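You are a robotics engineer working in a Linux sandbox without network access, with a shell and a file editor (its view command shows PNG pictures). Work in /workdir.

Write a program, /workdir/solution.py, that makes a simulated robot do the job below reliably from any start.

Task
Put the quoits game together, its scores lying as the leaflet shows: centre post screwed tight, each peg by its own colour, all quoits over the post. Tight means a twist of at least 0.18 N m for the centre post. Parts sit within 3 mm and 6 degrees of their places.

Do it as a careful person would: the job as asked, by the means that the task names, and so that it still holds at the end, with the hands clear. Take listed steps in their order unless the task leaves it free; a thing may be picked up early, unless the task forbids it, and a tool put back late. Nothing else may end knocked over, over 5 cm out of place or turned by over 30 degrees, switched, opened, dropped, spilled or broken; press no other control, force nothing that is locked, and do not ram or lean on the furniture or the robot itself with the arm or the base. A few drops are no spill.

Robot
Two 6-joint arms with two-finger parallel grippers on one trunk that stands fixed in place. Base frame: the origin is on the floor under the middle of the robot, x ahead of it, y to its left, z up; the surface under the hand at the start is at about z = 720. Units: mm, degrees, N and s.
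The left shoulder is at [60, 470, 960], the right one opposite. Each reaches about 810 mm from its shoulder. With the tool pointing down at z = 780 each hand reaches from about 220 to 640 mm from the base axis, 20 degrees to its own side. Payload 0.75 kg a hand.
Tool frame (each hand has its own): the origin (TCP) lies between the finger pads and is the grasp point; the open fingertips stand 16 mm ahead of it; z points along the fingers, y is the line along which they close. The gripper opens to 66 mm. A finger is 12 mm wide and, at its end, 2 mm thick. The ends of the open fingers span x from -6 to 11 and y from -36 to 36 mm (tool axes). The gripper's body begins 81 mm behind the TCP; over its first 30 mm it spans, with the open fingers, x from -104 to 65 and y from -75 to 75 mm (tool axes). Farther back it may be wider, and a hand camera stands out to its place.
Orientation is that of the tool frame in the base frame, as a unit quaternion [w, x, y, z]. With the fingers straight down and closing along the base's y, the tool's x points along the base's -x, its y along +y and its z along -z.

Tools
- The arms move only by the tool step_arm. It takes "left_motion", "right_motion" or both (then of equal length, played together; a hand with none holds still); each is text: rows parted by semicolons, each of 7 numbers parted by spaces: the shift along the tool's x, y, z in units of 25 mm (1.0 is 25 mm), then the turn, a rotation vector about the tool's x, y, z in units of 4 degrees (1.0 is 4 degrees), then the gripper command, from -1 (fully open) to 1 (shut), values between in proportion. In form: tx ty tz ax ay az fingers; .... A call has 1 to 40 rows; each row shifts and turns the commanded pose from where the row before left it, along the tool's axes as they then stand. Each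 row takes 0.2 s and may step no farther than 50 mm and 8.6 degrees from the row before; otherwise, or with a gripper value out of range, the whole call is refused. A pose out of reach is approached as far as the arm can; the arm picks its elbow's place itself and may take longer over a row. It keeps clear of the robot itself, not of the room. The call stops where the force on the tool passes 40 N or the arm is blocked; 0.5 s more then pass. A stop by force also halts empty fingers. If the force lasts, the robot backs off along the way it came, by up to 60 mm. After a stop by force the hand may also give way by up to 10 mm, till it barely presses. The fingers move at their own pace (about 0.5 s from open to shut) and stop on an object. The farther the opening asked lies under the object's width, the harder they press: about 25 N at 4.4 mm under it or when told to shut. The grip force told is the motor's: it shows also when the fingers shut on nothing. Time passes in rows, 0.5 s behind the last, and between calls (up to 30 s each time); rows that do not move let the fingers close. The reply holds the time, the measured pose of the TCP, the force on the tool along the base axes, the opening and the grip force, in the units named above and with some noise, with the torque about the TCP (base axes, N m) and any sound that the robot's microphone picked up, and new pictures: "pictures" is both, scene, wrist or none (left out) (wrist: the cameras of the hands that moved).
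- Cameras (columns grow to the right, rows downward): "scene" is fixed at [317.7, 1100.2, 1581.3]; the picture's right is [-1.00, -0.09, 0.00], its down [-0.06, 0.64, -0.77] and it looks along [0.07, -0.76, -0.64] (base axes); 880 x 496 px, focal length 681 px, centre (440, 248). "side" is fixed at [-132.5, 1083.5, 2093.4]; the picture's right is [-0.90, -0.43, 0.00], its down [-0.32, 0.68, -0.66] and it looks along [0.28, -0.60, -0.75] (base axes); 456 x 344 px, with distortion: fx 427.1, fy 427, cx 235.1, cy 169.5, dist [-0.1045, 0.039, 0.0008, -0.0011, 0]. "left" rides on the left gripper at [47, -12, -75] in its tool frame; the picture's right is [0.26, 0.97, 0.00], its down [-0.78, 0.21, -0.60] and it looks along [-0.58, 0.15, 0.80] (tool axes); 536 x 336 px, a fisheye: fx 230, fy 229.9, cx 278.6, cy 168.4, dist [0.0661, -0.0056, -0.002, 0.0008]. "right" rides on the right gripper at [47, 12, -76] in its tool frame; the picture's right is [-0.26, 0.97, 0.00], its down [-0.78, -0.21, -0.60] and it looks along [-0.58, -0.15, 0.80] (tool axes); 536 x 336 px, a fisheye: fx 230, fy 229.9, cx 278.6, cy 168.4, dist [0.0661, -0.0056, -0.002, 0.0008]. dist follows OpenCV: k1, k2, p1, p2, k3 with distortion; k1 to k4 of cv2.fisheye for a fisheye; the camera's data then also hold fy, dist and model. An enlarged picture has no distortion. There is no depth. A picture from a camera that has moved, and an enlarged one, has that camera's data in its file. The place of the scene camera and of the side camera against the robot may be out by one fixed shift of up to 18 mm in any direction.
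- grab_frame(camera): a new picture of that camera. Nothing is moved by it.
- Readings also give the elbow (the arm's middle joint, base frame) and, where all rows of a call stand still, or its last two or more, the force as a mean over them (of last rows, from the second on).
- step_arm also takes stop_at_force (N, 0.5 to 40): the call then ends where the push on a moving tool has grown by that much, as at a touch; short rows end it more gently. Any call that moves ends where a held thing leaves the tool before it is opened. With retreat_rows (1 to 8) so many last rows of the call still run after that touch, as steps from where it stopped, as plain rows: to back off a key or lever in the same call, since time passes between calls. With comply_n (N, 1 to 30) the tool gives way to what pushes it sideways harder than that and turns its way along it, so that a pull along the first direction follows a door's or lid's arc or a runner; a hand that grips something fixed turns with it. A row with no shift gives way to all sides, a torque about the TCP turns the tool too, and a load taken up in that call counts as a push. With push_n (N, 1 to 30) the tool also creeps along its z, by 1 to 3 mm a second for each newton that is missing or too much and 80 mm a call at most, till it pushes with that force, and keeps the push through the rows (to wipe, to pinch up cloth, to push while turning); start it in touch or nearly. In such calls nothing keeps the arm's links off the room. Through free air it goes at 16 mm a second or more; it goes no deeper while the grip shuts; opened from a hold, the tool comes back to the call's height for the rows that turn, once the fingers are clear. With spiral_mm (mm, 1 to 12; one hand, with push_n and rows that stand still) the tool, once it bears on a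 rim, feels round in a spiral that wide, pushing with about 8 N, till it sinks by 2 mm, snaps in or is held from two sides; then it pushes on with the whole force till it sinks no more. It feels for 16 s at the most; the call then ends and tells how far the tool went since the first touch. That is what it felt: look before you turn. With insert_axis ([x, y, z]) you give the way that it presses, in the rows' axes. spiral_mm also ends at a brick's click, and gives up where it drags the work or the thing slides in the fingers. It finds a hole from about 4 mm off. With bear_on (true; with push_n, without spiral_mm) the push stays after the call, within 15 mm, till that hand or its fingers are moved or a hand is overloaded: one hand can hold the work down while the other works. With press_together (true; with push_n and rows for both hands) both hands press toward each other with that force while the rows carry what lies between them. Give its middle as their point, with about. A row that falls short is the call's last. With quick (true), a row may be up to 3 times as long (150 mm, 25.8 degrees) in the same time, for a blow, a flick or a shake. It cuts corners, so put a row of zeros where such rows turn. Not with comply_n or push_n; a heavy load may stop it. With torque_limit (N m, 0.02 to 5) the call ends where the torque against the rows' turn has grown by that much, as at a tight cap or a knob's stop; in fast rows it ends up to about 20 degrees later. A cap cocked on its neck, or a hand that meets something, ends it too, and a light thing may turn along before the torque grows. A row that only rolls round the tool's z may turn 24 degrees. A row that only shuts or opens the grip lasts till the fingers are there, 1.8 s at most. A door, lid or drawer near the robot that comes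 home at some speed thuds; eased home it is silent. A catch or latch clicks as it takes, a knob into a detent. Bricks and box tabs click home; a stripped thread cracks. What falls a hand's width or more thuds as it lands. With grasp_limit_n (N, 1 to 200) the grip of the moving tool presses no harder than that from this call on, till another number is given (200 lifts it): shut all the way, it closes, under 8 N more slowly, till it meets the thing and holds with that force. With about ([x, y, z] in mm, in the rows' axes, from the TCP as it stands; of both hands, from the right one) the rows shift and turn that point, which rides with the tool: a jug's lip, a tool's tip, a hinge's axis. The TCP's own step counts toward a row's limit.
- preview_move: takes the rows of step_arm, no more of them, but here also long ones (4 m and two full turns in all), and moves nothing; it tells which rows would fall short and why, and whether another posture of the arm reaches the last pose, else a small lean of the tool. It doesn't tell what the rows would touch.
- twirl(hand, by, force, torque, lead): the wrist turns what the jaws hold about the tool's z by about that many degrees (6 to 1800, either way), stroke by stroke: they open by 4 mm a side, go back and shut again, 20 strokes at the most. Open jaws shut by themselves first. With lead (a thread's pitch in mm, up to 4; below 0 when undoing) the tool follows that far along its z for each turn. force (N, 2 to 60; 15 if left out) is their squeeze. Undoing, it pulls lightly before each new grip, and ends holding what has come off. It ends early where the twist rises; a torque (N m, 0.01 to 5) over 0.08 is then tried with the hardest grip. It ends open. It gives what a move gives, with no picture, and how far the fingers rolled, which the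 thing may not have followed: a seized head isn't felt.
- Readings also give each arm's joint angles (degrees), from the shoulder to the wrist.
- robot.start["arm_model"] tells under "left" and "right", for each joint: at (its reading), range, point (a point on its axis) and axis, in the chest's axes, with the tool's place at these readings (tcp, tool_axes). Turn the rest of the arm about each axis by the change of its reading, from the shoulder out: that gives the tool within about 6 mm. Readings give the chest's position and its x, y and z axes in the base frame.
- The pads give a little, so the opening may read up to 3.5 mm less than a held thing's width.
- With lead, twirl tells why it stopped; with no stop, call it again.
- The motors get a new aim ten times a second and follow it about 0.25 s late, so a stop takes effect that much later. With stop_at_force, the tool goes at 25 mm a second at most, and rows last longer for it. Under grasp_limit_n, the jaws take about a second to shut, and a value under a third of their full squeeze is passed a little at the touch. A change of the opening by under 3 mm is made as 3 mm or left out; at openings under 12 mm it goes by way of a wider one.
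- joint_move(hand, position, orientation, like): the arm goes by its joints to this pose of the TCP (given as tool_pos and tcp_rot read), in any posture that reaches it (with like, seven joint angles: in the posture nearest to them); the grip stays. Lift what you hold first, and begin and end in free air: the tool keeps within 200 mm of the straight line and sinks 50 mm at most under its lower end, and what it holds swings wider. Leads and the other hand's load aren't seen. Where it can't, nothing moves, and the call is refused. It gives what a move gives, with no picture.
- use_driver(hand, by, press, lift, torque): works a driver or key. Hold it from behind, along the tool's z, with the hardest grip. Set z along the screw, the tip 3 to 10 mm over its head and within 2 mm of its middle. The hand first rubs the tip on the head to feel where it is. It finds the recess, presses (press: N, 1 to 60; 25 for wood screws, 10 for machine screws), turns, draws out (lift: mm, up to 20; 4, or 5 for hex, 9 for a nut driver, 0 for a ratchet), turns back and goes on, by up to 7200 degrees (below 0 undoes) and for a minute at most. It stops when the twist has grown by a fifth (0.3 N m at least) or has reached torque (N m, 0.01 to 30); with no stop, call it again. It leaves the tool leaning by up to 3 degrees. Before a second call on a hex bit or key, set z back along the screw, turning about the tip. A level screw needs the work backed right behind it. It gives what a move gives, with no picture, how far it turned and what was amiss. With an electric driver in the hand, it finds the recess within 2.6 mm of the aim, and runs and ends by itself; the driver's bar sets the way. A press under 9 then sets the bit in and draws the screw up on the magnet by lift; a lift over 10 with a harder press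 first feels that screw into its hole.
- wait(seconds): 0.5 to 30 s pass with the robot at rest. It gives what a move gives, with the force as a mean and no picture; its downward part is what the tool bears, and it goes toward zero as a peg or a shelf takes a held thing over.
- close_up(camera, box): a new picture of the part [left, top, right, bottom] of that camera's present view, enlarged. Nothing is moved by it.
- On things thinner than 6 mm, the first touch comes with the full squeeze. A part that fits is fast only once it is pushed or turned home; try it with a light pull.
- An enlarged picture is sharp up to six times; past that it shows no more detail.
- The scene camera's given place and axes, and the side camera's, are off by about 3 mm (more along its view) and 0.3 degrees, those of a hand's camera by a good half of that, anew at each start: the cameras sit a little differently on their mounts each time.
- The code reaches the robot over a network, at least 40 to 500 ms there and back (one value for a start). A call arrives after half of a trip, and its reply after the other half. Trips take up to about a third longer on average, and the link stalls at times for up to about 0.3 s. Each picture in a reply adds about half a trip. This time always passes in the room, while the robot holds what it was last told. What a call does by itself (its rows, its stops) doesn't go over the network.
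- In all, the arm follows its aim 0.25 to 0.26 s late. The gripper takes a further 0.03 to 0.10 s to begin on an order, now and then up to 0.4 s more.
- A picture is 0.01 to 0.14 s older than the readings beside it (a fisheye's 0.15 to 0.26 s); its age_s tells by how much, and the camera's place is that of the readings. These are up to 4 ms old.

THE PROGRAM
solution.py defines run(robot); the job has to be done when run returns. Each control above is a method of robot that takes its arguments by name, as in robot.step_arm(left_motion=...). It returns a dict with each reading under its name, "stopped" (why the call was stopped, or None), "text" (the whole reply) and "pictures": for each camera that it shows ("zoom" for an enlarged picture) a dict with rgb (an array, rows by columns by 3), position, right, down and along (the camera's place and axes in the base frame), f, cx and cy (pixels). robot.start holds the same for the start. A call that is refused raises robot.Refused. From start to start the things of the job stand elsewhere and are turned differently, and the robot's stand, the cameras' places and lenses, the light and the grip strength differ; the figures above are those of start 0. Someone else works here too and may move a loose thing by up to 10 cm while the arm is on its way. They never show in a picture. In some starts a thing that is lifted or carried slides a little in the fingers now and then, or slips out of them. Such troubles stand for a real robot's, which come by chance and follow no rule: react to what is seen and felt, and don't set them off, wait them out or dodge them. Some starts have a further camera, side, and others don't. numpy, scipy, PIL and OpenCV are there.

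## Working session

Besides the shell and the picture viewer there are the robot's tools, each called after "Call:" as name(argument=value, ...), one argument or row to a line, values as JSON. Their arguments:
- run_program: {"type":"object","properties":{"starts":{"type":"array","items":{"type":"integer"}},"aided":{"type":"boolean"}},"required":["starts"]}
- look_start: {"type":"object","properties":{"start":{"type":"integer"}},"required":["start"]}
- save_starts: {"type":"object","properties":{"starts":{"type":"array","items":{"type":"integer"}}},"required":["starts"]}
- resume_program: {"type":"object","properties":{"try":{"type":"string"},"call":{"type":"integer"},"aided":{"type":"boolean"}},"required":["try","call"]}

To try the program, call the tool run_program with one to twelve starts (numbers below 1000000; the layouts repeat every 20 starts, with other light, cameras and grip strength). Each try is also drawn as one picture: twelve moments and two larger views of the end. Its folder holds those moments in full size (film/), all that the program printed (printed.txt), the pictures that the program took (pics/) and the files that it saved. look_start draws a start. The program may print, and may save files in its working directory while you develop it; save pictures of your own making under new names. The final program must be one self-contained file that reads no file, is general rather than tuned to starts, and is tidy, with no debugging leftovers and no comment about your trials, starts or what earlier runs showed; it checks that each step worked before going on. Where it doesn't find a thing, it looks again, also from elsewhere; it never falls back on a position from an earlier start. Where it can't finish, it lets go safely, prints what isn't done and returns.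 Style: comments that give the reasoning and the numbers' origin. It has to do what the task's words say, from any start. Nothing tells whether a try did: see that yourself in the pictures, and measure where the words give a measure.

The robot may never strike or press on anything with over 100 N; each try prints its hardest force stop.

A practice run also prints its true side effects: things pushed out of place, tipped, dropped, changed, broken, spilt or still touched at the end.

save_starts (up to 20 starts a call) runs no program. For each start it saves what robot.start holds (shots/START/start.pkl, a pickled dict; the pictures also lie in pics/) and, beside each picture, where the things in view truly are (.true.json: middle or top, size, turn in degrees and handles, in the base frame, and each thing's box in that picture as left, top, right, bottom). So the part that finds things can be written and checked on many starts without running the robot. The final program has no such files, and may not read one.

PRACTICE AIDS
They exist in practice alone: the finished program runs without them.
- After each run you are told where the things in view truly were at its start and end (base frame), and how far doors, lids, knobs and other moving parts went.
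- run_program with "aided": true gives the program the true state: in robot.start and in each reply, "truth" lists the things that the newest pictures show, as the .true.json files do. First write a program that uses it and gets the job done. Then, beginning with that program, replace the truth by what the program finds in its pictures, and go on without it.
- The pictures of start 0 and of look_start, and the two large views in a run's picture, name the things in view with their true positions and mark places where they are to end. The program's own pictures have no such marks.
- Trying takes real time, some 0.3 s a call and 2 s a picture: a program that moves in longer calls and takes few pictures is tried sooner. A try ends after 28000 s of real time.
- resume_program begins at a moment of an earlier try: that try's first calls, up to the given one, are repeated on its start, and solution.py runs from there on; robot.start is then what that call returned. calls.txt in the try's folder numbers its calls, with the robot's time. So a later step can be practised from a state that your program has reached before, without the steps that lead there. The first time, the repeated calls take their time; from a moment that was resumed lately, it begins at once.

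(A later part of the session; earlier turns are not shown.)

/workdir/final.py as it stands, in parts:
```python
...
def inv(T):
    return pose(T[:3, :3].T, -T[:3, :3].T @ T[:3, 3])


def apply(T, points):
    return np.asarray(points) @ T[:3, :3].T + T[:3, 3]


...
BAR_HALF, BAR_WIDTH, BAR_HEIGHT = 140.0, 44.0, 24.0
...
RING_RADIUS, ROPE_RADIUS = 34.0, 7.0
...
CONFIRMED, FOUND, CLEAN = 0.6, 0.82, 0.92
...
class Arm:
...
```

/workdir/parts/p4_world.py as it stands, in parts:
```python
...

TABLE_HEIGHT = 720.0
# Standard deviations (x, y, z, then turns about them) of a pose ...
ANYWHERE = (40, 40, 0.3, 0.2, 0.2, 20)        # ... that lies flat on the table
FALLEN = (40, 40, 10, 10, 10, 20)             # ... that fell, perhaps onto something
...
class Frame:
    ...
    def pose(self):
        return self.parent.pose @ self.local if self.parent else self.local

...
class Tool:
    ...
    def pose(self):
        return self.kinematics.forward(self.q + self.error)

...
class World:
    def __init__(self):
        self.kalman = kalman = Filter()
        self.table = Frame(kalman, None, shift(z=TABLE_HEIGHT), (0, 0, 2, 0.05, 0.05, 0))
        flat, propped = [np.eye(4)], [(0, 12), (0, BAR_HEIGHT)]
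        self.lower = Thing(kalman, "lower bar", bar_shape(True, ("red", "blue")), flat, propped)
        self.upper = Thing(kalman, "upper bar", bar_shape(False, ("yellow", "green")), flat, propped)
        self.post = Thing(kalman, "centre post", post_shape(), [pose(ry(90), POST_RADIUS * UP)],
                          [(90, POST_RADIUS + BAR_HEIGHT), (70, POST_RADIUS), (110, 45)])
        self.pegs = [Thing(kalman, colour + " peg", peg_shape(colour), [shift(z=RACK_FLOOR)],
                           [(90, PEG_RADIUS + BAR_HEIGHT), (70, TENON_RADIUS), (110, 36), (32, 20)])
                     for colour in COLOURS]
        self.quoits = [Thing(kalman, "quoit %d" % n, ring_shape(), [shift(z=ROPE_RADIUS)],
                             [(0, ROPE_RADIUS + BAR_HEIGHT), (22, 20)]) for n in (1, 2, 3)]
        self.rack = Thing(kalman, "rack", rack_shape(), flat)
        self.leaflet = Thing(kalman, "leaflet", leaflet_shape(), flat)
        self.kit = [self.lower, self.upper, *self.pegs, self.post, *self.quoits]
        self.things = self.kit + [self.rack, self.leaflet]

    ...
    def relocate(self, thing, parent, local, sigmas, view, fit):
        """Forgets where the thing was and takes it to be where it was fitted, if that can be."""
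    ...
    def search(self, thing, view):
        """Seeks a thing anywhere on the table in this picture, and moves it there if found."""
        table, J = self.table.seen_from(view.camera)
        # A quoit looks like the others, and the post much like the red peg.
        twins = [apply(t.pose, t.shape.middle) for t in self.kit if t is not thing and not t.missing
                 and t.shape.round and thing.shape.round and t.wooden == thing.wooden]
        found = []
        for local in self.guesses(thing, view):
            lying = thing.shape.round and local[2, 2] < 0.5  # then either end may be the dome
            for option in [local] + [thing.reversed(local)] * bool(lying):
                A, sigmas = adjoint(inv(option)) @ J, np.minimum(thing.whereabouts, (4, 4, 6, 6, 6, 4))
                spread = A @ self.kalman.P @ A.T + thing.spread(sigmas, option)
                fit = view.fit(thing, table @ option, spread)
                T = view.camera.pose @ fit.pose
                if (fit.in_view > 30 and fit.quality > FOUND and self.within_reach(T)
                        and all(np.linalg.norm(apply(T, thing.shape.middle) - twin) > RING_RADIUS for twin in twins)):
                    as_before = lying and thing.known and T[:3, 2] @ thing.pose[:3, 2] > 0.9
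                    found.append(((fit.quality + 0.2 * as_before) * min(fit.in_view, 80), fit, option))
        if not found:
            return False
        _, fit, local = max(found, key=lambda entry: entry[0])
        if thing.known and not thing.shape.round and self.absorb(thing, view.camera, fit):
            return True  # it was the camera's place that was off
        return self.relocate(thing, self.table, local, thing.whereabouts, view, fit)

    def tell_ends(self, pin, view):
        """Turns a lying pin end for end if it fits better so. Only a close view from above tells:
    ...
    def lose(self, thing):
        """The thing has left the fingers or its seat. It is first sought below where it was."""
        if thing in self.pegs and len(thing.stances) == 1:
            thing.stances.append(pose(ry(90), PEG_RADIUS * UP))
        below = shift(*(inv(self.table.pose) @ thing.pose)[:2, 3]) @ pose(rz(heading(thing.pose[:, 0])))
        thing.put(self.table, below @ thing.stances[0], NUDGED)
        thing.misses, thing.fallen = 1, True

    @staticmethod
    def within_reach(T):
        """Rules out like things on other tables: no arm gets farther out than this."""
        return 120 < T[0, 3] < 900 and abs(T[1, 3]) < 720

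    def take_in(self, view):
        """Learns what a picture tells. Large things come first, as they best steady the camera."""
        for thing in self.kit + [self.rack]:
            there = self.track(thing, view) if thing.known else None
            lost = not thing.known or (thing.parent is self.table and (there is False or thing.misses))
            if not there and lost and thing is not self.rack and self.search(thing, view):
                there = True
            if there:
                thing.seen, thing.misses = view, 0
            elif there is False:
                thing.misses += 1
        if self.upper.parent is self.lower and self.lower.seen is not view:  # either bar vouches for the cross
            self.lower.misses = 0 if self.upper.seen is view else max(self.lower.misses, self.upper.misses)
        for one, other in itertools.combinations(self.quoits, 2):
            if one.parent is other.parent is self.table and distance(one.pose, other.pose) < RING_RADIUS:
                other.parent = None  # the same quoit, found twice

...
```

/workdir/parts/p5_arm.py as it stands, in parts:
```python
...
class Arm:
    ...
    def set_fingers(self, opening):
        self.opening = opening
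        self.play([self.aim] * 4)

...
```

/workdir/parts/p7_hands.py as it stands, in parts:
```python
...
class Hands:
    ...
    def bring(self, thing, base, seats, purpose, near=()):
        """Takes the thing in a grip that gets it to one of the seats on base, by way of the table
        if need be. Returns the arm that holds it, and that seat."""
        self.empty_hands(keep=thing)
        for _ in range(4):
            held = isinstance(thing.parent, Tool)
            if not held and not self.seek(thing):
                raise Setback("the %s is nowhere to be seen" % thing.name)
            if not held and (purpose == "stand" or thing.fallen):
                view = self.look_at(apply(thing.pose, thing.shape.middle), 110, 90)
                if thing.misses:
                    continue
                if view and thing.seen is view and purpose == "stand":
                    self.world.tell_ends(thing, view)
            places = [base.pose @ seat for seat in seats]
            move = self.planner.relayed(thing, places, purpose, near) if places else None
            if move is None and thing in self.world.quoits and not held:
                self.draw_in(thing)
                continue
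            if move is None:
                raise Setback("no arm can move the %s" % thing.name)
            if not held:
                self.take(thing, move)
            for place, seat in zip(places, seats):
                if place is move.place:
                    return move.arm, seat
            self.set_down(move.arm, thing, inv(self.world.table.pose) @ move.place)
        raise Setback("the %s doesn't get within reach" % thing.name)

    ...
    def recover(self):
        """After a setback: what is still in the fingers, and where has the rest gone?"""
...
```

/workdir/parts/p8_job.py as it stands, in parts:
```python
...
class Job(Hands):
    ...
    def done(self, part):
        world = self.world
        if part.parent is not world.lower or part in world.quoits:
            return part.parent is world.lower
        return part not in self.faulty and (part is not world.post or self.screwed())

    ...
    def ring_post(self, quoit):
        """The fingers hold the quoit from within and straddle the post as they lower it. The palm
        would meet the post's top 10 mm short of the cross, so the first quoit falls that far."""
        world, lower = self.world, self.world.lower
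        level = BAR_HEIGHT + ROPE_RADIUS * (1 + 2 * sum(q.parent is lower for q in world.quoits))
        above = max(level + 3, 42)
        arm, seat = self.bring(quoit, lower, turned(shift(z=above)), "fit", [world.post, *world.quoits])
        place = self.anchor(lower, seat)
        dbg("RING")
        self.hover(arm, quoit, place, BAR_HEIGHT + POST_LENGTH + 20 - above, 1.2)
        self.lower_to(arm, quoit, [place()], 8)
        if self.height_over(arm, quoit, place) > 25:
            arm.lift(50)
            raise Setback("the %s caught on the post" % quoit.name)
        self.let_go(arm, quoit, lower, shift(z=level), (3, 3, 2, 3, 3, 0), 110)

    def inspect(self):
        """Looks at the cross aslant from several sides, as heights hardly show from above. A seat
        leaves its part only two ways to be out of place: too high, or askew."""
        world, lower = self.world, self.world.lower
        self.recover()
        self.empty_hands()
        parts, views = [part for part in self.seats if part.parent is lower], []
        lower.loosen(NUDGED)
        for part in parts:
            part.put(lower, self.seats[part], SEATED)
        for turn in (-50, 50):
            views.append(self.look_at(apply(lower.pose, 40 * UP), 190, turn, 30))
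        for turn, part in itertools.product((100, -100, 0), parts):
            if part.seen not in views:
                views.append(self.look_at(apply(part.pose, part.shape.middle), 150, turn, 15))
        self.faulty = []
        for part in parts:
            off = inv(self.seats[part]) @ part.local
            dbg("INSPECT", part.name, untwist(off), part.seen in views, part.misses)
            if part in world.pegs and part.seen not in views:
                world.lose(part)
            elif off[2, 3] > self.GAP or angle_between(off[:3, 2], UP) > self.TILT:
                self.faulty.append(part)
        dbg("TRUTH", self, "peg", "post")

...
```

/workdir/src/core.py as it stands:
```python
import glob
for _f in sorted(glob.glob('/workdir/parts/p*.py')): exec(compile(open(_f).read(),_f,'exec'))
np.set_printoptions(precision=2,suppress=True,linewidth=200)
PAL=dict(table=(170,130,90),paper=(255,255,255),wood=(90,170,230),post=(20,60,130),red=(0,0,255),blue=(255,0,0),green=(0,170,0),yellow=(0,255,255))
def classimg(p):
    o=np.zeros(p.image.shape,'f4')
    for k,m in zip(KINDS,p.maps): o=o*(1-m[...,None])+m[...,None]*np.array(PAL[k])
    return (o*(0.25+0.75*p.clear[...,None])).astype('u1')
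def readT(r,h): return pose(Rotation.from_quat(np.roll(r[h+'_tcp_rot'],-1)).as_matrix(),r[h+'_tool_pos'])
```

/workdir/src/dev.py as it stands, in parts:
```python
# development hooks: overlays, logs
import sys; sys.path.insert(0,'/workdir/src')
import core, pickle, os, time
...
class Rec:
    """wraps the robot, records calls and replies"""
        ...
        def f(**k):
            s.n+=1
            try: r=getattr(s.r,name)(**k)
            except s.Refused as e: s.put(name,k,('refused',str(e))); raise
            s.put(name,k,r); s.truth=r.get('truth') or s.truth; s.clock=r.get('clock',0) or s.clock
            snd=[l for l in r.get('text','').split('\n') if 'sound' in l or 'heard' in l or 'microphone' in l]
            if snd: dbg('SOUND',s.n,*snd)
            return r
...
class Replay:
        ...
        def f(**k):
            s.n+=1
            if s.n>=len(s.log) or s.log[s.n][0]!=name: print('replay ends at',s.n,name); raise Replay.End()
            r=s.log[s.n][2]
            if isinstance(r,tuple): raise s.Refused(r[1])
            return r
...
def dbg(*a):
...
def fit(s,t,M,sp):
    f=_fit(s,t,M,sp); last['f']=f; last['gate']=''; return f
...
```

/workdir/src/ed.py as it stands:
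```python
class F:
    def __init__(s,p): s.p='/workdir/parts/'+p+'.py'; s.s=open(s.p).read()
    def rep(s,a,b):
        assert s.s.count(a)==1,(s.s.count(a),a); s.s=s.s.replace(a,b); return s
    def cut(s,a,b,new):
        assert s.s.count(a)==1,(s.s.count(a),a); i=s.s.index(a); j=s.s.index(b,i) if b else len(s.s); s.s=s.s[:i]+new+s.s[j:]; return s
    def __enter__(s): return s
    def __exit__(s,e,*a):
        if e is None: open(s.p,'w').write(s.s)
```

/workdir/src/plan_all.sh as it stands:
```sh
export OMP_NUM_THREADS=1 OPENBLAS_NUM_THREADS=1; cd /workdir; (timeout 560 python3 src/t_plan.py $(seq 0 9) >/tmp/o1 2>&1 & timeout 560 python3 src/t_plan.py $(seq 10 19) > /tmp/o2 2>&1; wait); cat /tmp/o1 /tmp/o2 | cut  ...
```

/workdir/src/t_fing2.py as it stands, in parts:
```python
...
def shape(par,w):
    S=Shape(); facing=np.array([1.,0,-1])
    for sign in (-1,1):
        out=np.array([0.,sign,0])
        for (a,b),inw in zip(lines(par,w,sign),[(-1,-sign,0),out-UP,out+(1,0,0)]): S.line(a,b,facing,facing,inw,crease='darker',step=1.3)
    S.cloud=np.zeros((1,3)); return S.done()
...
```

```bash
cd /workdir && cp -r parts parts_bak7 && cat > /tmp/e.py <<'EOF'
import sys; sys.path.insert(0,'/workdir/src')
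from ed import F
with F('p4_world') as f:
    f.rep('''                             [(0, ROPE_RADIUS + BAR_HEIGHT), (22, 20)]) for n in (1, 2, 3)]''',
          '''                             [(22, 20)] + [(0, level) for level in QUOIT_LEVELS]) for n in (1, 2, 3)]''')
    f.rep('''TABLE_HEIGHT = 720.0
''','''TABLE_HEIGHT = 720.0
QUOIT_LEVELS = [BAR_HEIGHT + ROPE_RADIUS * n for n in (1, 3, 5)]  # where they come to lie on the cross
''')
    f.rep('''        # A quoit looks like the others, and the post much like the red peg.
        twins = [apply(t.pose, t.shape.middle) for t in self.kit if t is not thing and not t.missing
                 and t.shape.round and thing.shape.round and t.wooden == thing.wooden]
''','')
    f.rep('''                if (fit.in_view > 30 and fit.quality > FOUND and self.within_reach(T)
                        and all(np.linalg.norm(apply(T, thing.shape.middle) - twin) > RING_RADIUS for twin in twins)):
''','''                if fit.in_view > 30 and fit.quality > FOUND and self.may_be(thing, T):
''')
    f.rep('''            return True  # it was the camera's place that was off
        return self.relocate(thing, self.table, local, thing.whereabouts, view, fit)
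''','''            return True  # it was the camera's place that was off
        base = self.lower if self.rings_post(thing, view.camera.pose @ fit.pose) else self.table
        return self.relocate(thing, base, inv(base.pose) @ self.table.pose @ local, thing.whereabouts, view, fit)
''')
    f.cut('''    @staticmethod
    def within_reach(T):''','''    def take_in(self, view):''','''    def next_level(self):
        """The height on the cross at which the next quoit comes to lie."""
        return QUOIT_LEVELS[sum(quoit.parent is self.lower for quoit in self.quoits)]

    def rings_post(self, thing, T):
        """Whether the thing at T is a quoit over the mounted post."""
        return (thing in self.quoits and self.post.parent is self.lower
                and np.linalg.norm((inv(self.post.pose) @ T)[:2, 3]) < RING_RADIUS - ROPE_RADIUS)

    def may_be(self, thing, T):
        """Whether what is seen at T may be this thing. A quoit looks like the others, and the post
        much like the red peg; like things also lie on other tables, farther out than an arm gets."""
        if self.rings_post(thing, T):  # it may have fallen there, onto those that are there already
            return abs((inv(self.lower.pose) @ T)[2, 3] - self.next_level()) < ROPE_RADIUS
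        twins = [apply(other.pose, other.shape.middle) for other in self.kit if other is not thing and not other.missing
                 and other.shape.round and thing.shape.round and other.wooden == thing.wooden]
        return (120 < T[0, 3] < 900 and abs(T[1, 3]) < 720
                and all(np.linalg.norm(apply(T, thing.shape.middle) - twin) > RING_RADIUS for twin in twins))

''')
with F('p7_hands') as f:
    f.rep('''            if move is None and thing in self.world.quoits and not held:''',
          '''            if move is None and thing in self.world.quoits and thing.parent is self.world.table:''')
with F('p8_job') as f:
    f.rep('''        world, lower = self.world, self.world.lower
        level = BAR_HEIGHT + ROPE_RADIUS * (1 + 2 * sum(q.parent is lower for q in world.quoits))
''','''        world, lower, level = self.world, self.world.lower, self.world.next_level()
''')
    f.rep('''                self.recover()
                step(part)
''','''                self.recover()
                if not self.done(part):  # a quoit that fell may have fallen over the post
                    step(part)
''')
EOF
python3 /tmp/e.py && python3 src/build.py && cat > src/sol_qdrop.py <<'EOF'
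import os; os.environ["OMP_NUM_THREADS"]=os.environ["OPENBLAS_NUM_THREADS"]="1"
import sys; sys.path.insert(0,"/workdir/src")
from dev import *
cv2.setNumThreads(1)
# practice only: drops each quoit once above the post
def run(robot):
    rob=Rec(robot); S=Arm.settle; done=collections.Counter()
    def fs(s,*a,**k):
        t=s.held
        if t and 'quoit' in t.name and sys._getframe(2).f_code.co_name=='ring_post' and not done[t.name]:
            done[t.name]+=1
            if len(done)!=2: S(s,*a,**k)
            o=s.opening; s.set_fingers(25); s.set_fingers(o)
            dbg('FAULT',t.name,s.pose[:3,3],s.width); print('fault',t.name,s.pose[:3,3].round())
        return S(s,*a,**k)
    Arm.settle=fs
    core.run(rob); dbg('END',rob.n,rob.clock)
EOF
cp src/sol_qdrop.py solution.py; timeout 550 bash src/plan_all.sh 2>&1 | tail -25
```

```text
lines 2271 longest 120 over120 0 used once: []
0 58s pv6 site(1 409,199 179 far-65) low/l1 >410,200 site(0 409,199 179 far-65) upp/l7 cen/l1 >450,390 cen/l0 red/l0 blu/l0 gre/l0 yel/l0 q/r1 >329,-89 q/l2 q/r0 >360,-29 q/l1 q/r0 >359,-60 q/l1 ok
1 47s pv19 site(1 409,160 -75 far-36) low/l2 >409,160 site(0 409,160 -75 far-36) upp/l7 cen/l1 IN >330,210 cen/l0 red/l0 blu/l0 gre/l0 yel/l0 q/r1 >330,-90 q/l2 q/r0 >360,-30 q/l1 q/r2 >360,-30 q/l1 ok
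2 17s pv32 site(1 349,80 -44 far-2) low/l1 >350,80 site(0 349,80 -44 far-2) upp/l5 cen/l1 IN >390,209 cen/l0 red/l0 blu/l0 gre/l0 yel/l0 q/r2 q/r2 q/r2 ok
3 18s pv23 site(1 349,79 -44 far-2) cen/l0 >375,295 low/l5 >350,79 site(0 349,79 -44 far-2) upp/r3 cen/l0 >390,218 cen/l0 IN >360,239 cen/l0 red/l0 blu/l0 gre/l0 yel/l0 q/r2 q/r2 q/r2 ok
4 20s pv46 site(1 349,120 135 far-33) low/l1 >350,120 site(0 349,120 135 far-33) upp/r3 cen/l3 >404,295 cen/l1 IN >390,270 cen/l0 red/l0 blu/l0 gre/l0 yel/l0 q/r2 q/r2 q/r2 ok
5 33s pv42 site(1 409,159 0 far-44) q/r0 >360,-60 low/l1 >410,160 site(0 409,159 0 far-44) upp/r9 >269,-29 upp/l2 cen/l1 IN >330,240 cen/l0 red/l0 blu/l0 gre/l0 yel/l0 q/l2 q/r0 >330,-60 q/l1 q/r0 >360,-60 q/l1 ok
6 17s pv18 site(1 369,80 -179 far-10) low/l1 >370,79 site(0 369,80 -179 far-10) upp/r3 cen/l0 >390,330 cen/l0 red/l0 blu/l0 gre/l0 yel/l0 q/r2 q/r2 q/r4 ok
7 35s pv52 site(1 369,99 -135 far-5) upp/r0 >389,-119 low/l1 >370,99 site(0 369,99 -135 far-5) upp/r0 >360,-119 upp/l3 cen/l5 >374,355 cen/l0 IN >330,330 cen/l0 red/l0 blu/l0 gre/l0 yel/l0 q/r2 q/r2 q/r2 ok
8 18s pv20 site(1 349,79 -45 far-2) upp/r2 >480,-329 low/l1 >350,79 site(0 349,79 -45 far-2) upp/r3 cen/l0 IN >359,239 cen/l0 red/l0 blu/l0 gre/l0 yel/l0 q/r2 q/r2 q/r2 ok
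9 65s pv6 site(1 410,239 44 far-70) cen/l0 >494,64 low/l2 >410,239 site(0 410,239 44 far-70) upp/r11 >420,-89 upp/l5 cen/l1 IN >420,60 cen/l0 red/l0 blu/l0 gre/l0 yel/l0 q/r1 >360,-59 q/l2 q/r0 >360,0 q/l0 q/r0 >390,-29 q/l1 ok
10 19s pv17 site(1 349,99 134 far-18) cen/l0 >394,344 low/l1 >350,99 site(0 349,99 134 far-18) upp/r5 cen/l0 >420,248 cen/l0 IN >360,239 cen/l0 red/l0 blu/l0 gre/l0 yel/l0 q/r2 q/r2 q/r2 ok
11 19s pv12 site(1 369,100 45 far-5) upp/l0 >450,419 low/l2 >370,99 site(0 369,100 45 far-5) upp/l2 cen/l0 >390,218 cen/l0 IN >360,209 cen/l0 red/l0 blu/l0 gre/l0 yel/l0 q/r2 q/r2 q/r2 ok
12 17s pv14 site(1 349,79 -44 far-2) low/l1 >350,80 site(0 349,79 -44 far-2) upp/r3 cen/l1 IN >360,240 cen/l0 red/l0 blu/l0 gre/l0 yel/l0 q/r2 q/r2 q/r2 ok
13 15s pv28 site(1 350,99 -44 far-18) low/l1 >350,99 site(0 350,99 -44 far-18) upp/r3 cen/l0 IN >359,300 cen/l0 red/l0 blu/l0 gre/l0 yel/l0 q/r2 q/r2 q/r2 ok
14 17s pv32 site(1 329,79 -44 far-15) low/l1 >329,79 site(0 329,79 -44 far-15) upp/r4 cen/l0 IN >330,300 cen/l0 red/l0 blu/l0 gre/l0 yel/l0 q/r2 q/r1 q/r1 ok
15 15s pv15 site(1 389,80 0 far0) cen/l0 >274,14 low/r7 >390,80 site(0 389,80 0 far0) upp/r3 cen/r1 >300,149 cen/l0 red/l0 blu/l0 gre/l0 yel/l0 q/r2 q/r2 q/r2 ok
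16 19s pv8 site(1 349,80 135 far-2) upp/l0 >539,179 low/l1 >350,80 site(0 349,80 135 far-2) upp/l2 cen/l0 >360,218 cen/l0 IN >360,239 cen/l0 red/l0 blu/l0 gre/l0 yel/l0 q/r2 q/r2 q/r2 ok
17 16s pv13 site(0 358,94 -123 far-12) upp/l4 cen/l1 >360,278 cen/l0 IN >360,299 cen/l0 red/l0 blu/l0 gre/l0 yel/l0 q/r2 q/r2 q/r2 ok
18 74s pv12 site(1 369,180 135 far-63) low/l1 >370,180 site(0 369,180 135 far-63) upp/r22 >539,30 upp/l5 cen/l1 IN >419,330 cen/l0 red/l0 blu/l0 gre/l0 yel/l0 q/r0 >329,-119 q/l2 q/l1 q/r1 >389,-29 q/l1 ok
19 20s pv19 site(1 349,79 134 far-2) upp/r16 >450,-150 low/l1 >349,80 site(0 349,79 134 far-2) upp/r3 cen/l0 >360,188 cen/l0 IN >330,210 cen/l0 red/l0 blu/l0 gre/l0 yel/l0 q/r2 q/r2 q/r2 ok
```

Call:
run_program(
  starts=[160,162,166,167],
  aided=true,
)

```text
start 160: the program ran to its end; ended at 4047 s after 1851 calls; force stops 0; side effects: none; picture: runs/058_start160/film.png
truly, at the start (base frame, mm): lower cross bar middle [369.0, 209.0, 739.0], turned 39.0 degrees; upper cross bar middle [477.0, -68.0, 732.0], turned 92.0 degrees; red quoit peg middle [531.0, 349.0, 772.0], turned -91.0 degrees; blue quoit peg middle [532.0, 453.0, 772.0], turned -91.0 degrees; green quoit peg middle [530.0, 297.0, 772.0], turned -91.0 degrees; yellow quoit peg middle [531.0, 401.0, 772.0], turned -91.0 degrees; rope quoit middle [300.0, -295.0, 727.0], turned -121.0 degrees; rope quoit middle [420.0, -275.0, 727.0], turned -90.0 degrees; rope quoit middle [560.0, -363.0, 727.0], turned 111.0 degrees; centre post middle [328.0, 406.0, 733.0], turned 123.0 degrees
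truly, at the end (base frame, mm): lower cross bar middle [410.0, 205.0, 739.0], turned -178.0 degrees; upper cross bar middle [410.0, 205.0, 732.0], turned -88.0 degrees; red quoit peg middle [528.0, 209.0, 770.0], turned 61.0 degrees; blue quoit peg middle [292.0, 201.0, 770.0], turned 58.0 degrees; green quoit peg middle [413.0, 87.0, 770.0], turned 151.0 degrees; yellow quoit peg middle [405.0, 323.0, 770.0], turned -14.0 degrees; rope quoit middle [409.0, 204.0, 751.0], turned 17.0 degrees; rope quoit middle [402.0, 197.0, 765.0], turned -103.0 degrees; rope quoit middle [410.0, 205.0, 779.0], turned 99.0 degrees; centre post middle [410.0, 205.0, 795.0], turned -162.0 degrees
upper bar: the bars don't go together
fault quoit 1 [406. 205. 876.]
quoit 1: the quoit 1 slipped out
quoit 1: the quoit 1 is nowhere to be seen
fault quoit 2 [397. 199. 934.]
quoit 2: the quoit 2 slipped out
quoit 2: the quoit 2 is nowhere to be seen
fault quoit 3 [406. 204. 880.]
quoit 3: the quoit 3 slipped out
quoit 3: the quoit 3 is nowhere to be seen
The post took a twist of about 0.35 N m.
Not done: the quoit 1 is not in place; the quoit 2 is not in place; the quoit 3 is not in place.

start 162: the program ran to its end; ended at 3409 s after 1527 calls; force stops 0; side effects: none; picture: runs/058_start162/film.png
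truly, at the start (base frame, mm): lower cross bar middle [362.0, 70.0, 739.0], turned -100.0 degrees; upper cross bar middle [583.0, 70.0, 732.0], turned -83.0 degrees; red quoit peg middle [539.0, 367.0, 772.0], turned -90.0 degrees; blue quoit peg middle [540.0, 471.0, 772.0], turned -90.0 degrees; green quoit peg middle [539.0, 315.0, 772.0], turned -90.0 degrees; yellow quoit peg middle [540.0, 419.0, 772.0], turned -90.0 degrees; rope quoit middle [319.0, -220.0, 727.0], turned 108.0 degrees; rope quoit middle [483.0, -191.0, 727.0], turned 55.0 degrees; rope quoit middle [636.0, -292.0, 727.0], turned 161.0 degrees; centre post middle [330.0, 311.0, 733.0], turned -77.0 degrees; leaflet middle [773.0, 111.0, 853.0], turned -88.0 degrees
truly, at the end (base frame, mm): lower cross bar middle [354.0, 83.0, 739.0], turned -46.0 degrees; upper cross bar middle [354.0, 83.0, 732.0], turned 44.0 degrees; red quoit peg middle [271.0, 168.0, 770.0], turned 30.0 degrees; blue quoit peg middle [436.0, -2.0, 770.0], turned -124.0 degrees; green quoit peg middle [438.0, 166.0, 770.0], turned -33.0 degrees; yellow quoit peg middle [270.0, 1.0, 770.0], turned 132.0 degrees; rope quoit middle [355.0, 86.0, 751.0], turned -147.0 degrees; rope quoit middle [362.0, 84.0, 765.0], turned 24.0 degrees; rope quoit middle [353.0, 85.0, 779.0], turned -106.0 degrees; centre post middle [354.0, 83.0, 795.0], turned 90.0 degrees
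fault quoit 3 [351.  82. 878.]
quoit 3: the quoit 3 slipped out
quoit 3: the quoit 3 is nowhere to be seen
fault quoit 1 [356.  82. 941.]
quoit 1: the quoit 1 slipped out
quoit 2: the quoit 2 is nowhere to be seen
fault quoit 2 [347.  85. 878.]
quoit 2: the quoit 2 slipped out
The post took a twist of about 0.30 N m.
Not done: the quoit 2 is not in place; the quoit 3 is not in place.

start 166: the program ran to its end; ended at 2792 s after 1280 calls; force stops 0; side effects: none; picture: runs/058_start166/film.png
truly, at the start (base frame, mm): lower cross bar middle [383.0, 53.0, 739.0], turned 39.0 degrees; upper cross bar middle [419.0, -133.0, 732.0], turned 23.0 degrees; red quoit peg middle [458.0, 265.0, 772.0], turned -86.0 degrees; blue quoit peg middle [452.0, 369.0, 772.0], turned -86.0 degrees; green quoit peg middle [461.0, 213.0, 772.0], turned -86.0 degrees; yellow quoit peg middle [455.0, 317.0, 772.0], turned -86.0 degrees; rope quoit middle [298.0, -322.0, 727.0], turned -102.0 degrees; rope quoit middle [435.0, -350.0, 727.0], turned -40.0 degrees; rope quoit middle [716.0, -301.0, 727.0], turned 42.0 degrees; centre post middle [357.0, 279.0, 733.0], turned 11.0 degrees
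truly, at the end (base frame, mm): lower cross bar middle [361.0, 84.0, 739.0], turned -179.0 degrees; upper cross bar middle [361.0, 84.0, 732.0], turned -89.0 degrees; red quoit peg middle [478.0, 86.0, 770.0], turned 34.0 degrees; blue quoit peg middle [243.0, 82.0, 770.0], turned -161.0 degrees; green quoit peg middle [363.0, -34.0, 770.0], turned 180.0 degrees; yellow quoit peg middle [358.0, 202.0, 770.0], turned -28.0 degrees; rope quoit middle [362.0, 85.0, 751.0], turned 167.0 degrees; rope quoit middle [435.0, -349.0, 727.0], turned -40.0 degrees; rope quoit middle [436.0, -354.0, 741.0], turned 133.0 degrees; centre post middle [361.0, 84.0, 795.0], turned 106.0 degrees
fault quoit 2 [367.  82. 880.]
quoit 2: the quoit 2 slipped out
quoit 1: the quoit 1 is not where it was
quoit 3: the quoit 3 is nowhere to be seen
The post took a twist of about 0.30 N m.
Not done: the quoit 1 is not in place; the quoit 3 is not in place.

start 167: the program ran to its end; ended at 3336 s after 1544 calls; force stops 0; side effects: none; picture: runs/058_start167/film.png
truly, at the start (base frame, mm): lower cross bar middle [322.0, 168.0, 739.0], turned -7.0 degrees; upper cross bar middle [372.0, -4.0, 732.0], turned 47.0 degrees; red quoit peg middle [436.0, 339.0, 772.0], turned -87.0 degrees; blue quoit peg middle [430.0, 443.0, 772.0], turned -87.0 degrees; green quoit peg middle [438.0, 287.0, 772.0], turned -87.0 degrees; yellow quoit peg middle [433.0, 391.0, 772.0], turned -87.0 degrees; rope quoit middle [254.0, -284.0, 727.0], turned 118.0 degrees; rope quoit middle [410.0, -262.0, 727.0], turned -109.0 degrees; rope quoit middle [697.0, -221.0, 727.0], turned 17.0 degrees; centre post middle [220.0, 328.0, 733.0], turned 85.0 degrees; leaflet middle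 [655.0, 144.0, 853.0], turned -89.0 degrees
truly, at the end (base frame, mm): lower cross bar middle [345.0, 87.0, 739.0], turned -136.0 degrees; upper cross bar middle [346.0, 87.0, 732.0], turned -46.0 degrees; red quoit peg middle [429.0, 170.0, 770.0], turned 32.0 degrees; blue quoit peg middle [261.0, 5.0, 770.0], turned -163.0 degrees; green quoit peg middle [428.0, 3.0, 770.0], turned 161.0 degrees; yellow quoit peg middle [263.0, 171.0, 770.0], turned -46.0 degrees; rope quoit middle [345.0, 87.0, 751.0], turned 14.0 degrees; rope quoit middle [349.0, 88.0, 779.0], turned -6.0 degrees; rope quoit middle [344.0, 87.0, 765.0], turned 35.0 degrees; centre post middle [345.0, 87.0, 795.0], turned 63.0 degrees
upper bar: the upper bar has shifted in the fingers
centre post: the centre post is not where it was
green peg: the green peg has shifted in the fingers
fault quoit 2 [347.  86. 873.]
quoit 2: the quoit 2 slipped out
fault quoit 1 [352.  85. 937.]
quoit 1: the quoit 1 slipped out
quoit 1: the quoit 1 is nowhere to be seen
quoit 3: the quoit 3 is nowhere to be seen
The post took a twist of about 0.29 N m.
Not done: the quoit 1 is not in place; the quoit 3 is not in place.
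```

```bash
cd /workdir && ls runs/058_start166 | head -20; f=$(ls runs/058_start166/*.txt runs/058_start166/*.log 2>/dev/null); echo $f; cat src/dev.py | head -80
```

```text
calls.txt
ck_018.pkl
ck_082.pkl
ck_1029.pkl
ck_1071.pkl
ck_1113.pkl
ck_1153.pkl
ck_1212.pkl
ck_235.pkl
ck_286.pkl
ck_346.pkl
ck_400.pkl
ck_461.pkl
ck_494.pkl
ck_556.pkl
ck_561.pkl
ck_577.pkl
ck_601.pkl
ck_625.pkl
ck_649.pkl
runs/058_start166/calls.txt runs/058_start166/dbg.txt runs/058_start166/printed.txt
# development hooks: overlays, logs
import sys; sys.path.insert(0,'/workdir/src')
import core, pickle, os, time
from core import *
def overlay(W,view,S=1.5):
    p=view.picture; im=cv2.resize(p.image[...,::-1].astype('u1'),None,fx=S,fy=S,interpolation=cv2.INTER_CUBIC)
    for t in W.things:
        if t.known:
            M=inv(view.camera.pose)@t.pose; pts=t.shape.edges(inv(M)[:3,3])[0]; px=p.project(apply(M,pts)); v=view.visibility(t,M)(pts,px)
            for u in px[v]: cv2.circle(im,tuple(((u+.5)*S).astype(int)),0,(0,0,255) if t.misses else (255,0,255),-1)
    return im
class Rec:
    """wraps the robot, records calls and replies"""
    def __init__(s,robot):
        s.r=robot; s.start=robot.start; s.Refused=robot.Refused; s.truth=robot.start.get('truth'); s.n=0; s.clock=0
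        s.f=None if isinstance(robot,Replay) else open('log.pkl','wb'); s.put('start',{},robot.start)
    def put(s,name,k,r):
        if not s.f: return
        if isinstance(r,dict): r=dict(r,pictures={c:dict(p,rgb=cv2.imencode('.png',p['rgb'])[1].tobytes()) for c,p in (r.get('pictures') or {}).items()})
        pickle.dump((name,k,r),s.f); s.f.flush()
    def __getattr__(s,name):
        def f(**k):
            s.n+=1
            try: r=getattr(s.r,name)(**k)
            except s.Refused as e: s.put(name,k,('refused',str(e))); raise
            s.put(name,k,r); s.truth=r.get('truth') or s.truth; s.clock=r.get('clock',0) or s.clock
            snd=[l for l in r.get('text','').split('\n') if 'sound' in l or 'heard' in l or 'microphone' in l]
            if snd: dbg('SOUND',s.n,*snd)
            return r
        return f
    def save(s): pass
def rawlog(f):
    L=[]
    with open(f,'rb') as h:
        while True:
            try: e=pickle.load(h)
            except Exception: return L
            if isinstance(e,list): return e
            L.append(e)
def loadlog(f):
    L=rawlog(f)
    for _,_,r in L:
        if isinstance(r,dict):
            for p in (r.get('pictures') or {}).values(): p['rgb']=cv2.imdecode(np.frombuffer(p['rgb'],'u1'),1)
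    return L
class Replay:
    class Refused(Exception): pass
    class End(BaseException): pass
    def __init__(s,f): s.log=loadlog(f); s.start=s.log[0][2]; s.n=0
    def __getattr__(s,name):
        def f(**k):
            s.n+=1
            if s.n>=len(s.log) or s.log[s.n][0]!=name: print('replay ends at',s.n,name); raise Replay.End()
            r=s.log[s.n][2]
            if isinstance(r,tuple): raise s.Refused(r[1])
            return r
        return f
LOG=None; SHOTS=True
def dbg(*a):
    global LOG
    if LOG is None: LOG=open('dbg.txt','w')
    if a[0]=='PEGS':
        P=[u for u in a[1].robot.truth or () if 'peg' in u['name'] and np.linalg.norm((u['centre']-a[1].pose[:3,3])[:2])<25]
        for u in P: dbg('      TRUE',u['name'],u['centre'],'yaw',u['yaw'],'tilt',u['tilt'])
        return
    if a[0]=='TRUTH': return tr(a[1].robot,*a[2:])
    if a[0]=='STEP':
        J=a[2]; save_ck(J); a=('STEP',a[1],'call',J.robot.n,'clock',J.robot.__dict__.get('clock'))
    print(*[round(float(x),2) if isinstance(x,(float,np.floating)) else x for x in a],file=LOG); LOG.flush()
core.dbg=dbg
_look=Arm.look; _track=World.track; _search=World.search; _fit=View.fit; _absorb=World.absorb
notes=[]; last={}
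def fit(s,t,M,sp):
    f=_fit(s,t,M,sp); last['f']=f; last['gate']=''; return f
def absorb(s,t,c,f):
    r=_absorb(s,t,c,f); last['gate']='' if r else 'GATE'; return r
def nm(t): return t.name[:3] if t.name[0]!='q' else 'q'+t.name[-1]
def track(s,t,v):
    last['f']=None; r=_track(s,t,v); f=last['f']
    if f and f.in_view>=24: notes.append('%s:%d/%.2f%s%s'%(nm(t),f.in_view,f.quality,last['gate'],{True:'',False:'!',None:'?'}[r]))
```

```bash
cd /workdir && sed -n 180,195p parts/p2_shapes.py && grep -n "def blobs" -A32 parts/p3_vision.py && grep -n "def agreement" -A22 parts/p3_vision.py
```

```text
    return shape.done()


def ring_shape():
    """A quoit about z, centred. The twisted strands show a mean outline 0.6 mm within their crests."""
    shape, a, r = Shape(), np.radians(np.arange(0, 391, 30)), ROPE_RADIUS - 0.6
    shape.revolve(list(zip(RING_RADIUS + r * np.cos(a), r * np.sin(a))), "wood")
    shape.drum(RING_RADIUS + ROPE_RADIUS, -ROPE_RADIUS, ROPE_RADIUS)
    shape.marks.append(("table", 0 * UP))
    shape.roughness = 1.0
    shape.span = 33, 52  # it is held from within: the 54 mm hole less the ends of both fingers
    return shape.done()


def leaflet_shape():
    """The origin is the middle of the sheet's lower edge; the sheet leans back along +x."""
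198:    def blobs(self, kind, least=12):
199-        """Rays to the middles of the patches of one colour, the largest first."""
200-        patches = ((self.maps[KINDS.index(kind)] * self.clear) > 0.5).astype(np.uint8)
201-        patches = cv2.morphologyEx(patches, cv2.MORPH_OPEN, np.ones((3, 3)))
202-        _, _, stats, middles = cv2.connectedComponentsWithStats(patches)
203-        order = [i for i in np.argsort(-stats[:, cv2.CC_STAT_AREA]) if i and stats[i, cv2.CC_STAT_AREA] >= least]
204-        return self.rays(middles[order])
117:    def agreement(self, shape, M, moves, gap):
118-        """How well the shape at M (in the camera's frame), shifted by each of the moves, lies on
119-        its colours, tested gap mm to both sides of its edges. Each colour counts alike, so that
120-        the labels tell the bars' ends apart. Hidden edges count as a quarter."""
121-        points, _, across, _, kinds = shape.edges(inv(M)[:3, 3])
122-        total, groups = np.zeros(len(moves)), [k for k in set(kinds) if k < len(self.maps)]
123-        for kind in groups:
124-            chosen = np.flatnonzero(kinds == kind)
125-            chosen = chosen[::len(chosen) // 40 + 1]
126-            inside, outside = (self.project(apply(M, points[chosen] + d * across[chosen]) + moves[:, None])
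127-                               for d in (gap, -gap))
128-            known = sample(self.clear, inside) * sample(self.clear, outside)
129-            total += (known * self.contrast(kind, inside, outside) + (1 - known) * 0.25).mean(1)
130-        return total / max(len(groups), 1)
131-
132-    def trace(self, shape, M, reach, visible):
133-        """Seeks each edge of the shape at M up to reach pixels to its sides. Returns the kinds of
134-        the samples in view and, for those found: point, pixel, normal in the picture and kind."""
135-        points, along, across, twins, kinds = shape.edges(inv(M)[:3, 3])
136-        pixels = self.project(apply(M, points))
137-        tangent = unit(self.project(apply(M, points + 0.3 * along)) - pixels)
138-        normal = tangent[:, ::-1] * (1, -1)
139-        normal *= np.sign(((self.project(apply(M, points + 0.3 * across)) - pixels) * normal).sum(1))[:, None]
```

```bash
cd /workdir && n=$(grep -n "FAULT" runs/058_start166/dbg.txt | head -1 | cut -d: -f1); tail -n +$n runs/058_start166/dbg.txt | cut -c1-230 | head -90; sed -n 80,130p src/dev.py
```

```text
FAULT quoit 2 [366.53  82.35 879.92] 56.3
SETBACK the quoit 2 slipped out
STEP quoit 2 call 494 clock 987.2
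LOST quoit 2 56.3
SEEK quoit 2 0
  look 499r low:146/0.95 upp:79/0.96 red:47/1.00 blu:35/1.00 gre:30/0.97 yel:40/0.97 cen:78/0.85 rac:149/0.98
SEEK quoit 2 90
  look 502l low:82/0.97 upp:80/0.97 red:49/1.00 yel:37/0.92 cen:55/0.82 rac:112/1.00
SEEK quoit 2 -90
  look 504l low:94/0.94 upp:97/0.92 red:52/1.00 blu:29/1.00 gre:51/0.96 cen:61/0.80 q1:27/0.67 q3:24/0.92
SWEEP for quoit 2 left
  look 506l low:129/0.94 upp:77/0.91 red:45/1.00 blu:34/1.00 yel:29/0.93 cen:54/0.80 q1:36/1.00 rac:56/0.97
  look 508l low:43/0.96 red:45/1.00 gre:37/1.00 cen:26/0.77 q1:79/0.87 rac:166/0.99
  look 510l low:59/0.88 red:54/1.00 rac:178/1.00
  look 512l low:92/0.93 upp:65/0.88 red:46/1.00 yel:43/0.84 cen:79/0.96 rac:91/1.00
  look 514l
  look 516l
  look 518l low:82/0.90 upp:34/0.96 red:44/1.00 yel:46/0.85 rac:91/0.98
  look 520l low:42/0.95 upp:63/0.93 red:46/1.00 gre:46/1.00 q1:64/0.69 q3:64/0.55!
  look 522l upp:38/1.00 yel:42/0.93 rac:85/1.00
SWEEP for quoit 2 right
  look 525r low:84/0.85 upp:54/0.98 blu:30/1.00 gre:30/0.83 yel:49/0.96 cen:67/0.88 FOUND-q2[ 704. -302.  744.] rac:68/1.00
  look 528r q2:101/0.95
TAKE quoit 2 right 4.0 [ -1.77  -0.47  11.26 -19.6  148.89   5.25] [13.53 64.62 47.92  1.79 37.5  -2.49]
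  look 530r q2:60/1.00
  look 532r q2:98/0.94
  err [ 1.03 -1.46 -1.69] [-0.22  0.06  0.21]
  err [0.05 0.77 0.11] [-0.26 -0.38  0.08]
  look 534r q2:98/0.90
  err [-0.48  0.45 -0.38] [-0.25 -0.22  0.03]
  look 536r q2:68/0.99
  err [-0.93  0.84 -0.68] [ 0.38  0.12 -0.24]
closed 38.1 0.1 None
  look 543r q2:67/0.97
in hand [ 1.83 -0.2   0.09  0.05 -1.21 -0.03] 38.5
RING
  look 545r yel:46/1.00 cen:31/1.00 q2:52/0.52 rac:106/1.00
  look 547r upp:81/0.89 gre:26/0.69 yel:74/0.93 cen:31/0.97 q2:50/0.00 rac:81/0.98
  err [-2.81 -0.2  -2.28] [-0.38  0.18  0.42]
  err [-0.97 -0.79  0.98] [-0.64  0.11  0.05]
  look 549r upp:79/0.89 gre:33/1.00 yel:69/0.71 cen:29/0.97 q2:49/0.00 rac:68/0.94
  err [-0.95 -1.1   1.3 ] [-0.69  0.27  0.14]
  err [0.67 0.88 1.  ] [0.03 0.03 0.18]
  look 551r upp:84/0.93 gre:40/1.00 yel:75/0.95 cen:29/1.00 q2:47/0.00 rac:62/1.00
  err [0.58 1.03 1.78] [0.13 0.13 0.31]
  look 553r upp:137/0.85 gre:27/1.00 cen:53/1.00
   at [-0.3   0.25  3.45  0.11 -0.07 -0.23] [-4.1, -9.3, 9.8] 39.9
  look 556r upp:99/0.96 gre:60/1.00 yel:72/0.96 cen:85/0.62 rac:107/0.61
seated quoit 2 [ 0.  0. 31.  0.  0.  0.] 0
STEP quoit 1 call 556 clock 1143.1
TAKE quoit 1 right 2.15 [   0.18   -0.66   11.26 -130.67  100.27   25.4 ] [   6.24   35.11  109.35   32.34   43.72 -124.03]
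  look 559r q1:75/0.69
  look 561r q1:98/0.73!
SETBACK the quoit 1 is not where it was
STEP quoit 1 call 561 clock 1155.8
SEEK quoit 1 0
  look 564r low:31/0.74 upp:59/0.89 gre:53/0.96 q1:97/0.44!
SEEK quoit 1 90
  look 566r low:62/0.85 red:37/1.00 q1:98/0.44!
SEEK quoit 1 -90
  look 568r q1:98/0.48!
SWEEP for quoit 1 right
  look 570r low:97/0.90 upp:58/0.88 blu:26/1.00 gre:26/0.65? yel:47/0.96 cen:49/0.90 rac:113/0.96
  look 572r low:79/0.83 upp:38/0.82 red:46/1.00 yel:48/0.96 cen:60/0.92 q1:99/0.97 rac:140/1.00
TAKE quoit 1 right 2.15 [   0.18   -0.66   11.26 -130.67  100.27   25.4 ] [   6.26   35.05  109.4    32.34   43.71 -124.  ]
  look 575r q1:81/0.63
  look 577r q1:97/0.54!
SETBACK the quoit 1 is not where it was
STEP quoit 1 call 577 clock 1195.8
SEEK quoit 1 0
  look 580r low:28/1.00 upp:56/0.96 gre:54/0.96 q1:96/0.80!
SEEK quoit 1 90
  look 582r low:91/0.93 upp:50/0.79 red:38/1.00 gre:44/1.00 cen:42/0.86 q1:98/0.76!
SEEK quoit 1 -90
  look 584r q1:97/0.70!
SWEEP for quoit 1 right
  look 586r low:71/0.84 upp:54/0.93 blu:25/1.00 gre:26/0.69 yel:48/0.94 cen:51/0.84 rac:70/0.97
  look 588r low:79/0.85 upp:39/0.85 red:50/1.00 yel:54/0.98 cen:62/0.85 q1:96/0.51! rac:134/0.99
  look 590r low:33/0.76 q1:100/0.53!
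  look 592r low:34/1.00 upp:38/0.63 gre:42/1.00 q1:98/0.49!
  look 594r
  look 596r
  look 598r low:61/0.88 red:39/1.00 q1:34/1.00 rac:37/0.88
TAKE quoit 1 right 2.15 [   0.18   -0.66   11.26 -130.67  100.27   25.4 ] [   6.26   34.97  109.5    32.34   43.67 -124.02]
  look 601r q1:81/0.57!
SETBACK the quoit 1 is not where it was
STEP quoit 1 call 601 clock 1250.8
SEEK quoit 1 0
  look 604r low:25/0.83 upp:46/0.95 gre:54/0.94 q1:98/0.76!
SEEK quoit 1 90
    if f and f.in_view>=24: notes.append('%s:%d/%.2f%s%s'%(nm(t),f.in_view,f.quality,last['gate'],{True:'',False:'!',None:'?'}[r]))
    return r
def search(s,t,v):
    r=_search(s,t,v)
    if r: notes.append('FOUND-%s%s'%(nm(t),apply(t.pose,t.shape.middle).round()))
    return r
def look(s,data=None):
    notes.clear(); v=_look(s,data); n=s.robot.n
    tag='%03d%s'%(n,s.hand[0]); dbg('  look',tag,*notes)
    if SHOTS: os.makedirs('ov',exist_ok=True); cv2.imwrite('ov/%s.jpg'%tag,overlay(s.world,v),[1,88])
    return v
Arm.look=look; World.track=track; World.search=search; View.fit=fit; World.absorb=absorb
_err=Arm.error
def error(s,g,p):
    o,t=_err(s,g,p); dbg('  err',o,t); return o,t
Arm.error=error
def compare(W,rob):
    for t in W.things:
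        if t.known and rob.truth:
            c=apply(t.pose,t.shape.middle); key=t.name.split()[0]
            c2=[u for u in rob.truth if key in u['name'] and ('peg' in u['name'])==('peg' in t.name)]
            if c2:
                u=min(c2,key=lambda u:np.linalg.norm(c-u['centre'])); dbg('   cmp',t.name,c.round(1),'true',u['centre'],'yaw %.1f'%heading(t.pose[:,0]),u['yaw'],u['tilt'])
_play=Arm.play
JOINTS=False
def play(s,path,**k):
    a0,q0=s.aim,s.tool.q; r=_play(s,path,**k)
    if JOINTS: dbg('     n%d'%len(path),'back',path[min(1,len(path)-1)]-a0,'daim',path[-1]-a0,'dq',s.tool.q-q0,'lag',path[-1]-s.tool.q)
    return r
Arm.play=play
class _P(pickle.Pickler):
    def persistent_id(s,o): return 'robot' if isinstance(o,Rec) else 'view' if isinstance(o,View) else None
def save_ck(J,f=None):
    with open(f or 'ck_%03d.pkl'%J.robot.n,'wb') as h: _P(h).dump(J)
def load_ck(f,rob):
    u=pickle.Unpickler(open(f,'rb')); u.persistent_load=lambda k:rob if k=='robot' else None; J=u.load()
    for t,n in zip(J.world.things,World().things):
        for k,v in n.__dict__.items(): t.__dict__.setdefault(k,v)
    return J
def tr(rob,*keys):
    for u in rob.truth or ():
        if any(k in u['name'] for k in keys): dbg('      TRUE',u['name'],u['centre'],'yaw',u['yaw'],'tilt',u['tilt'],u['foot_top_z'])
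```

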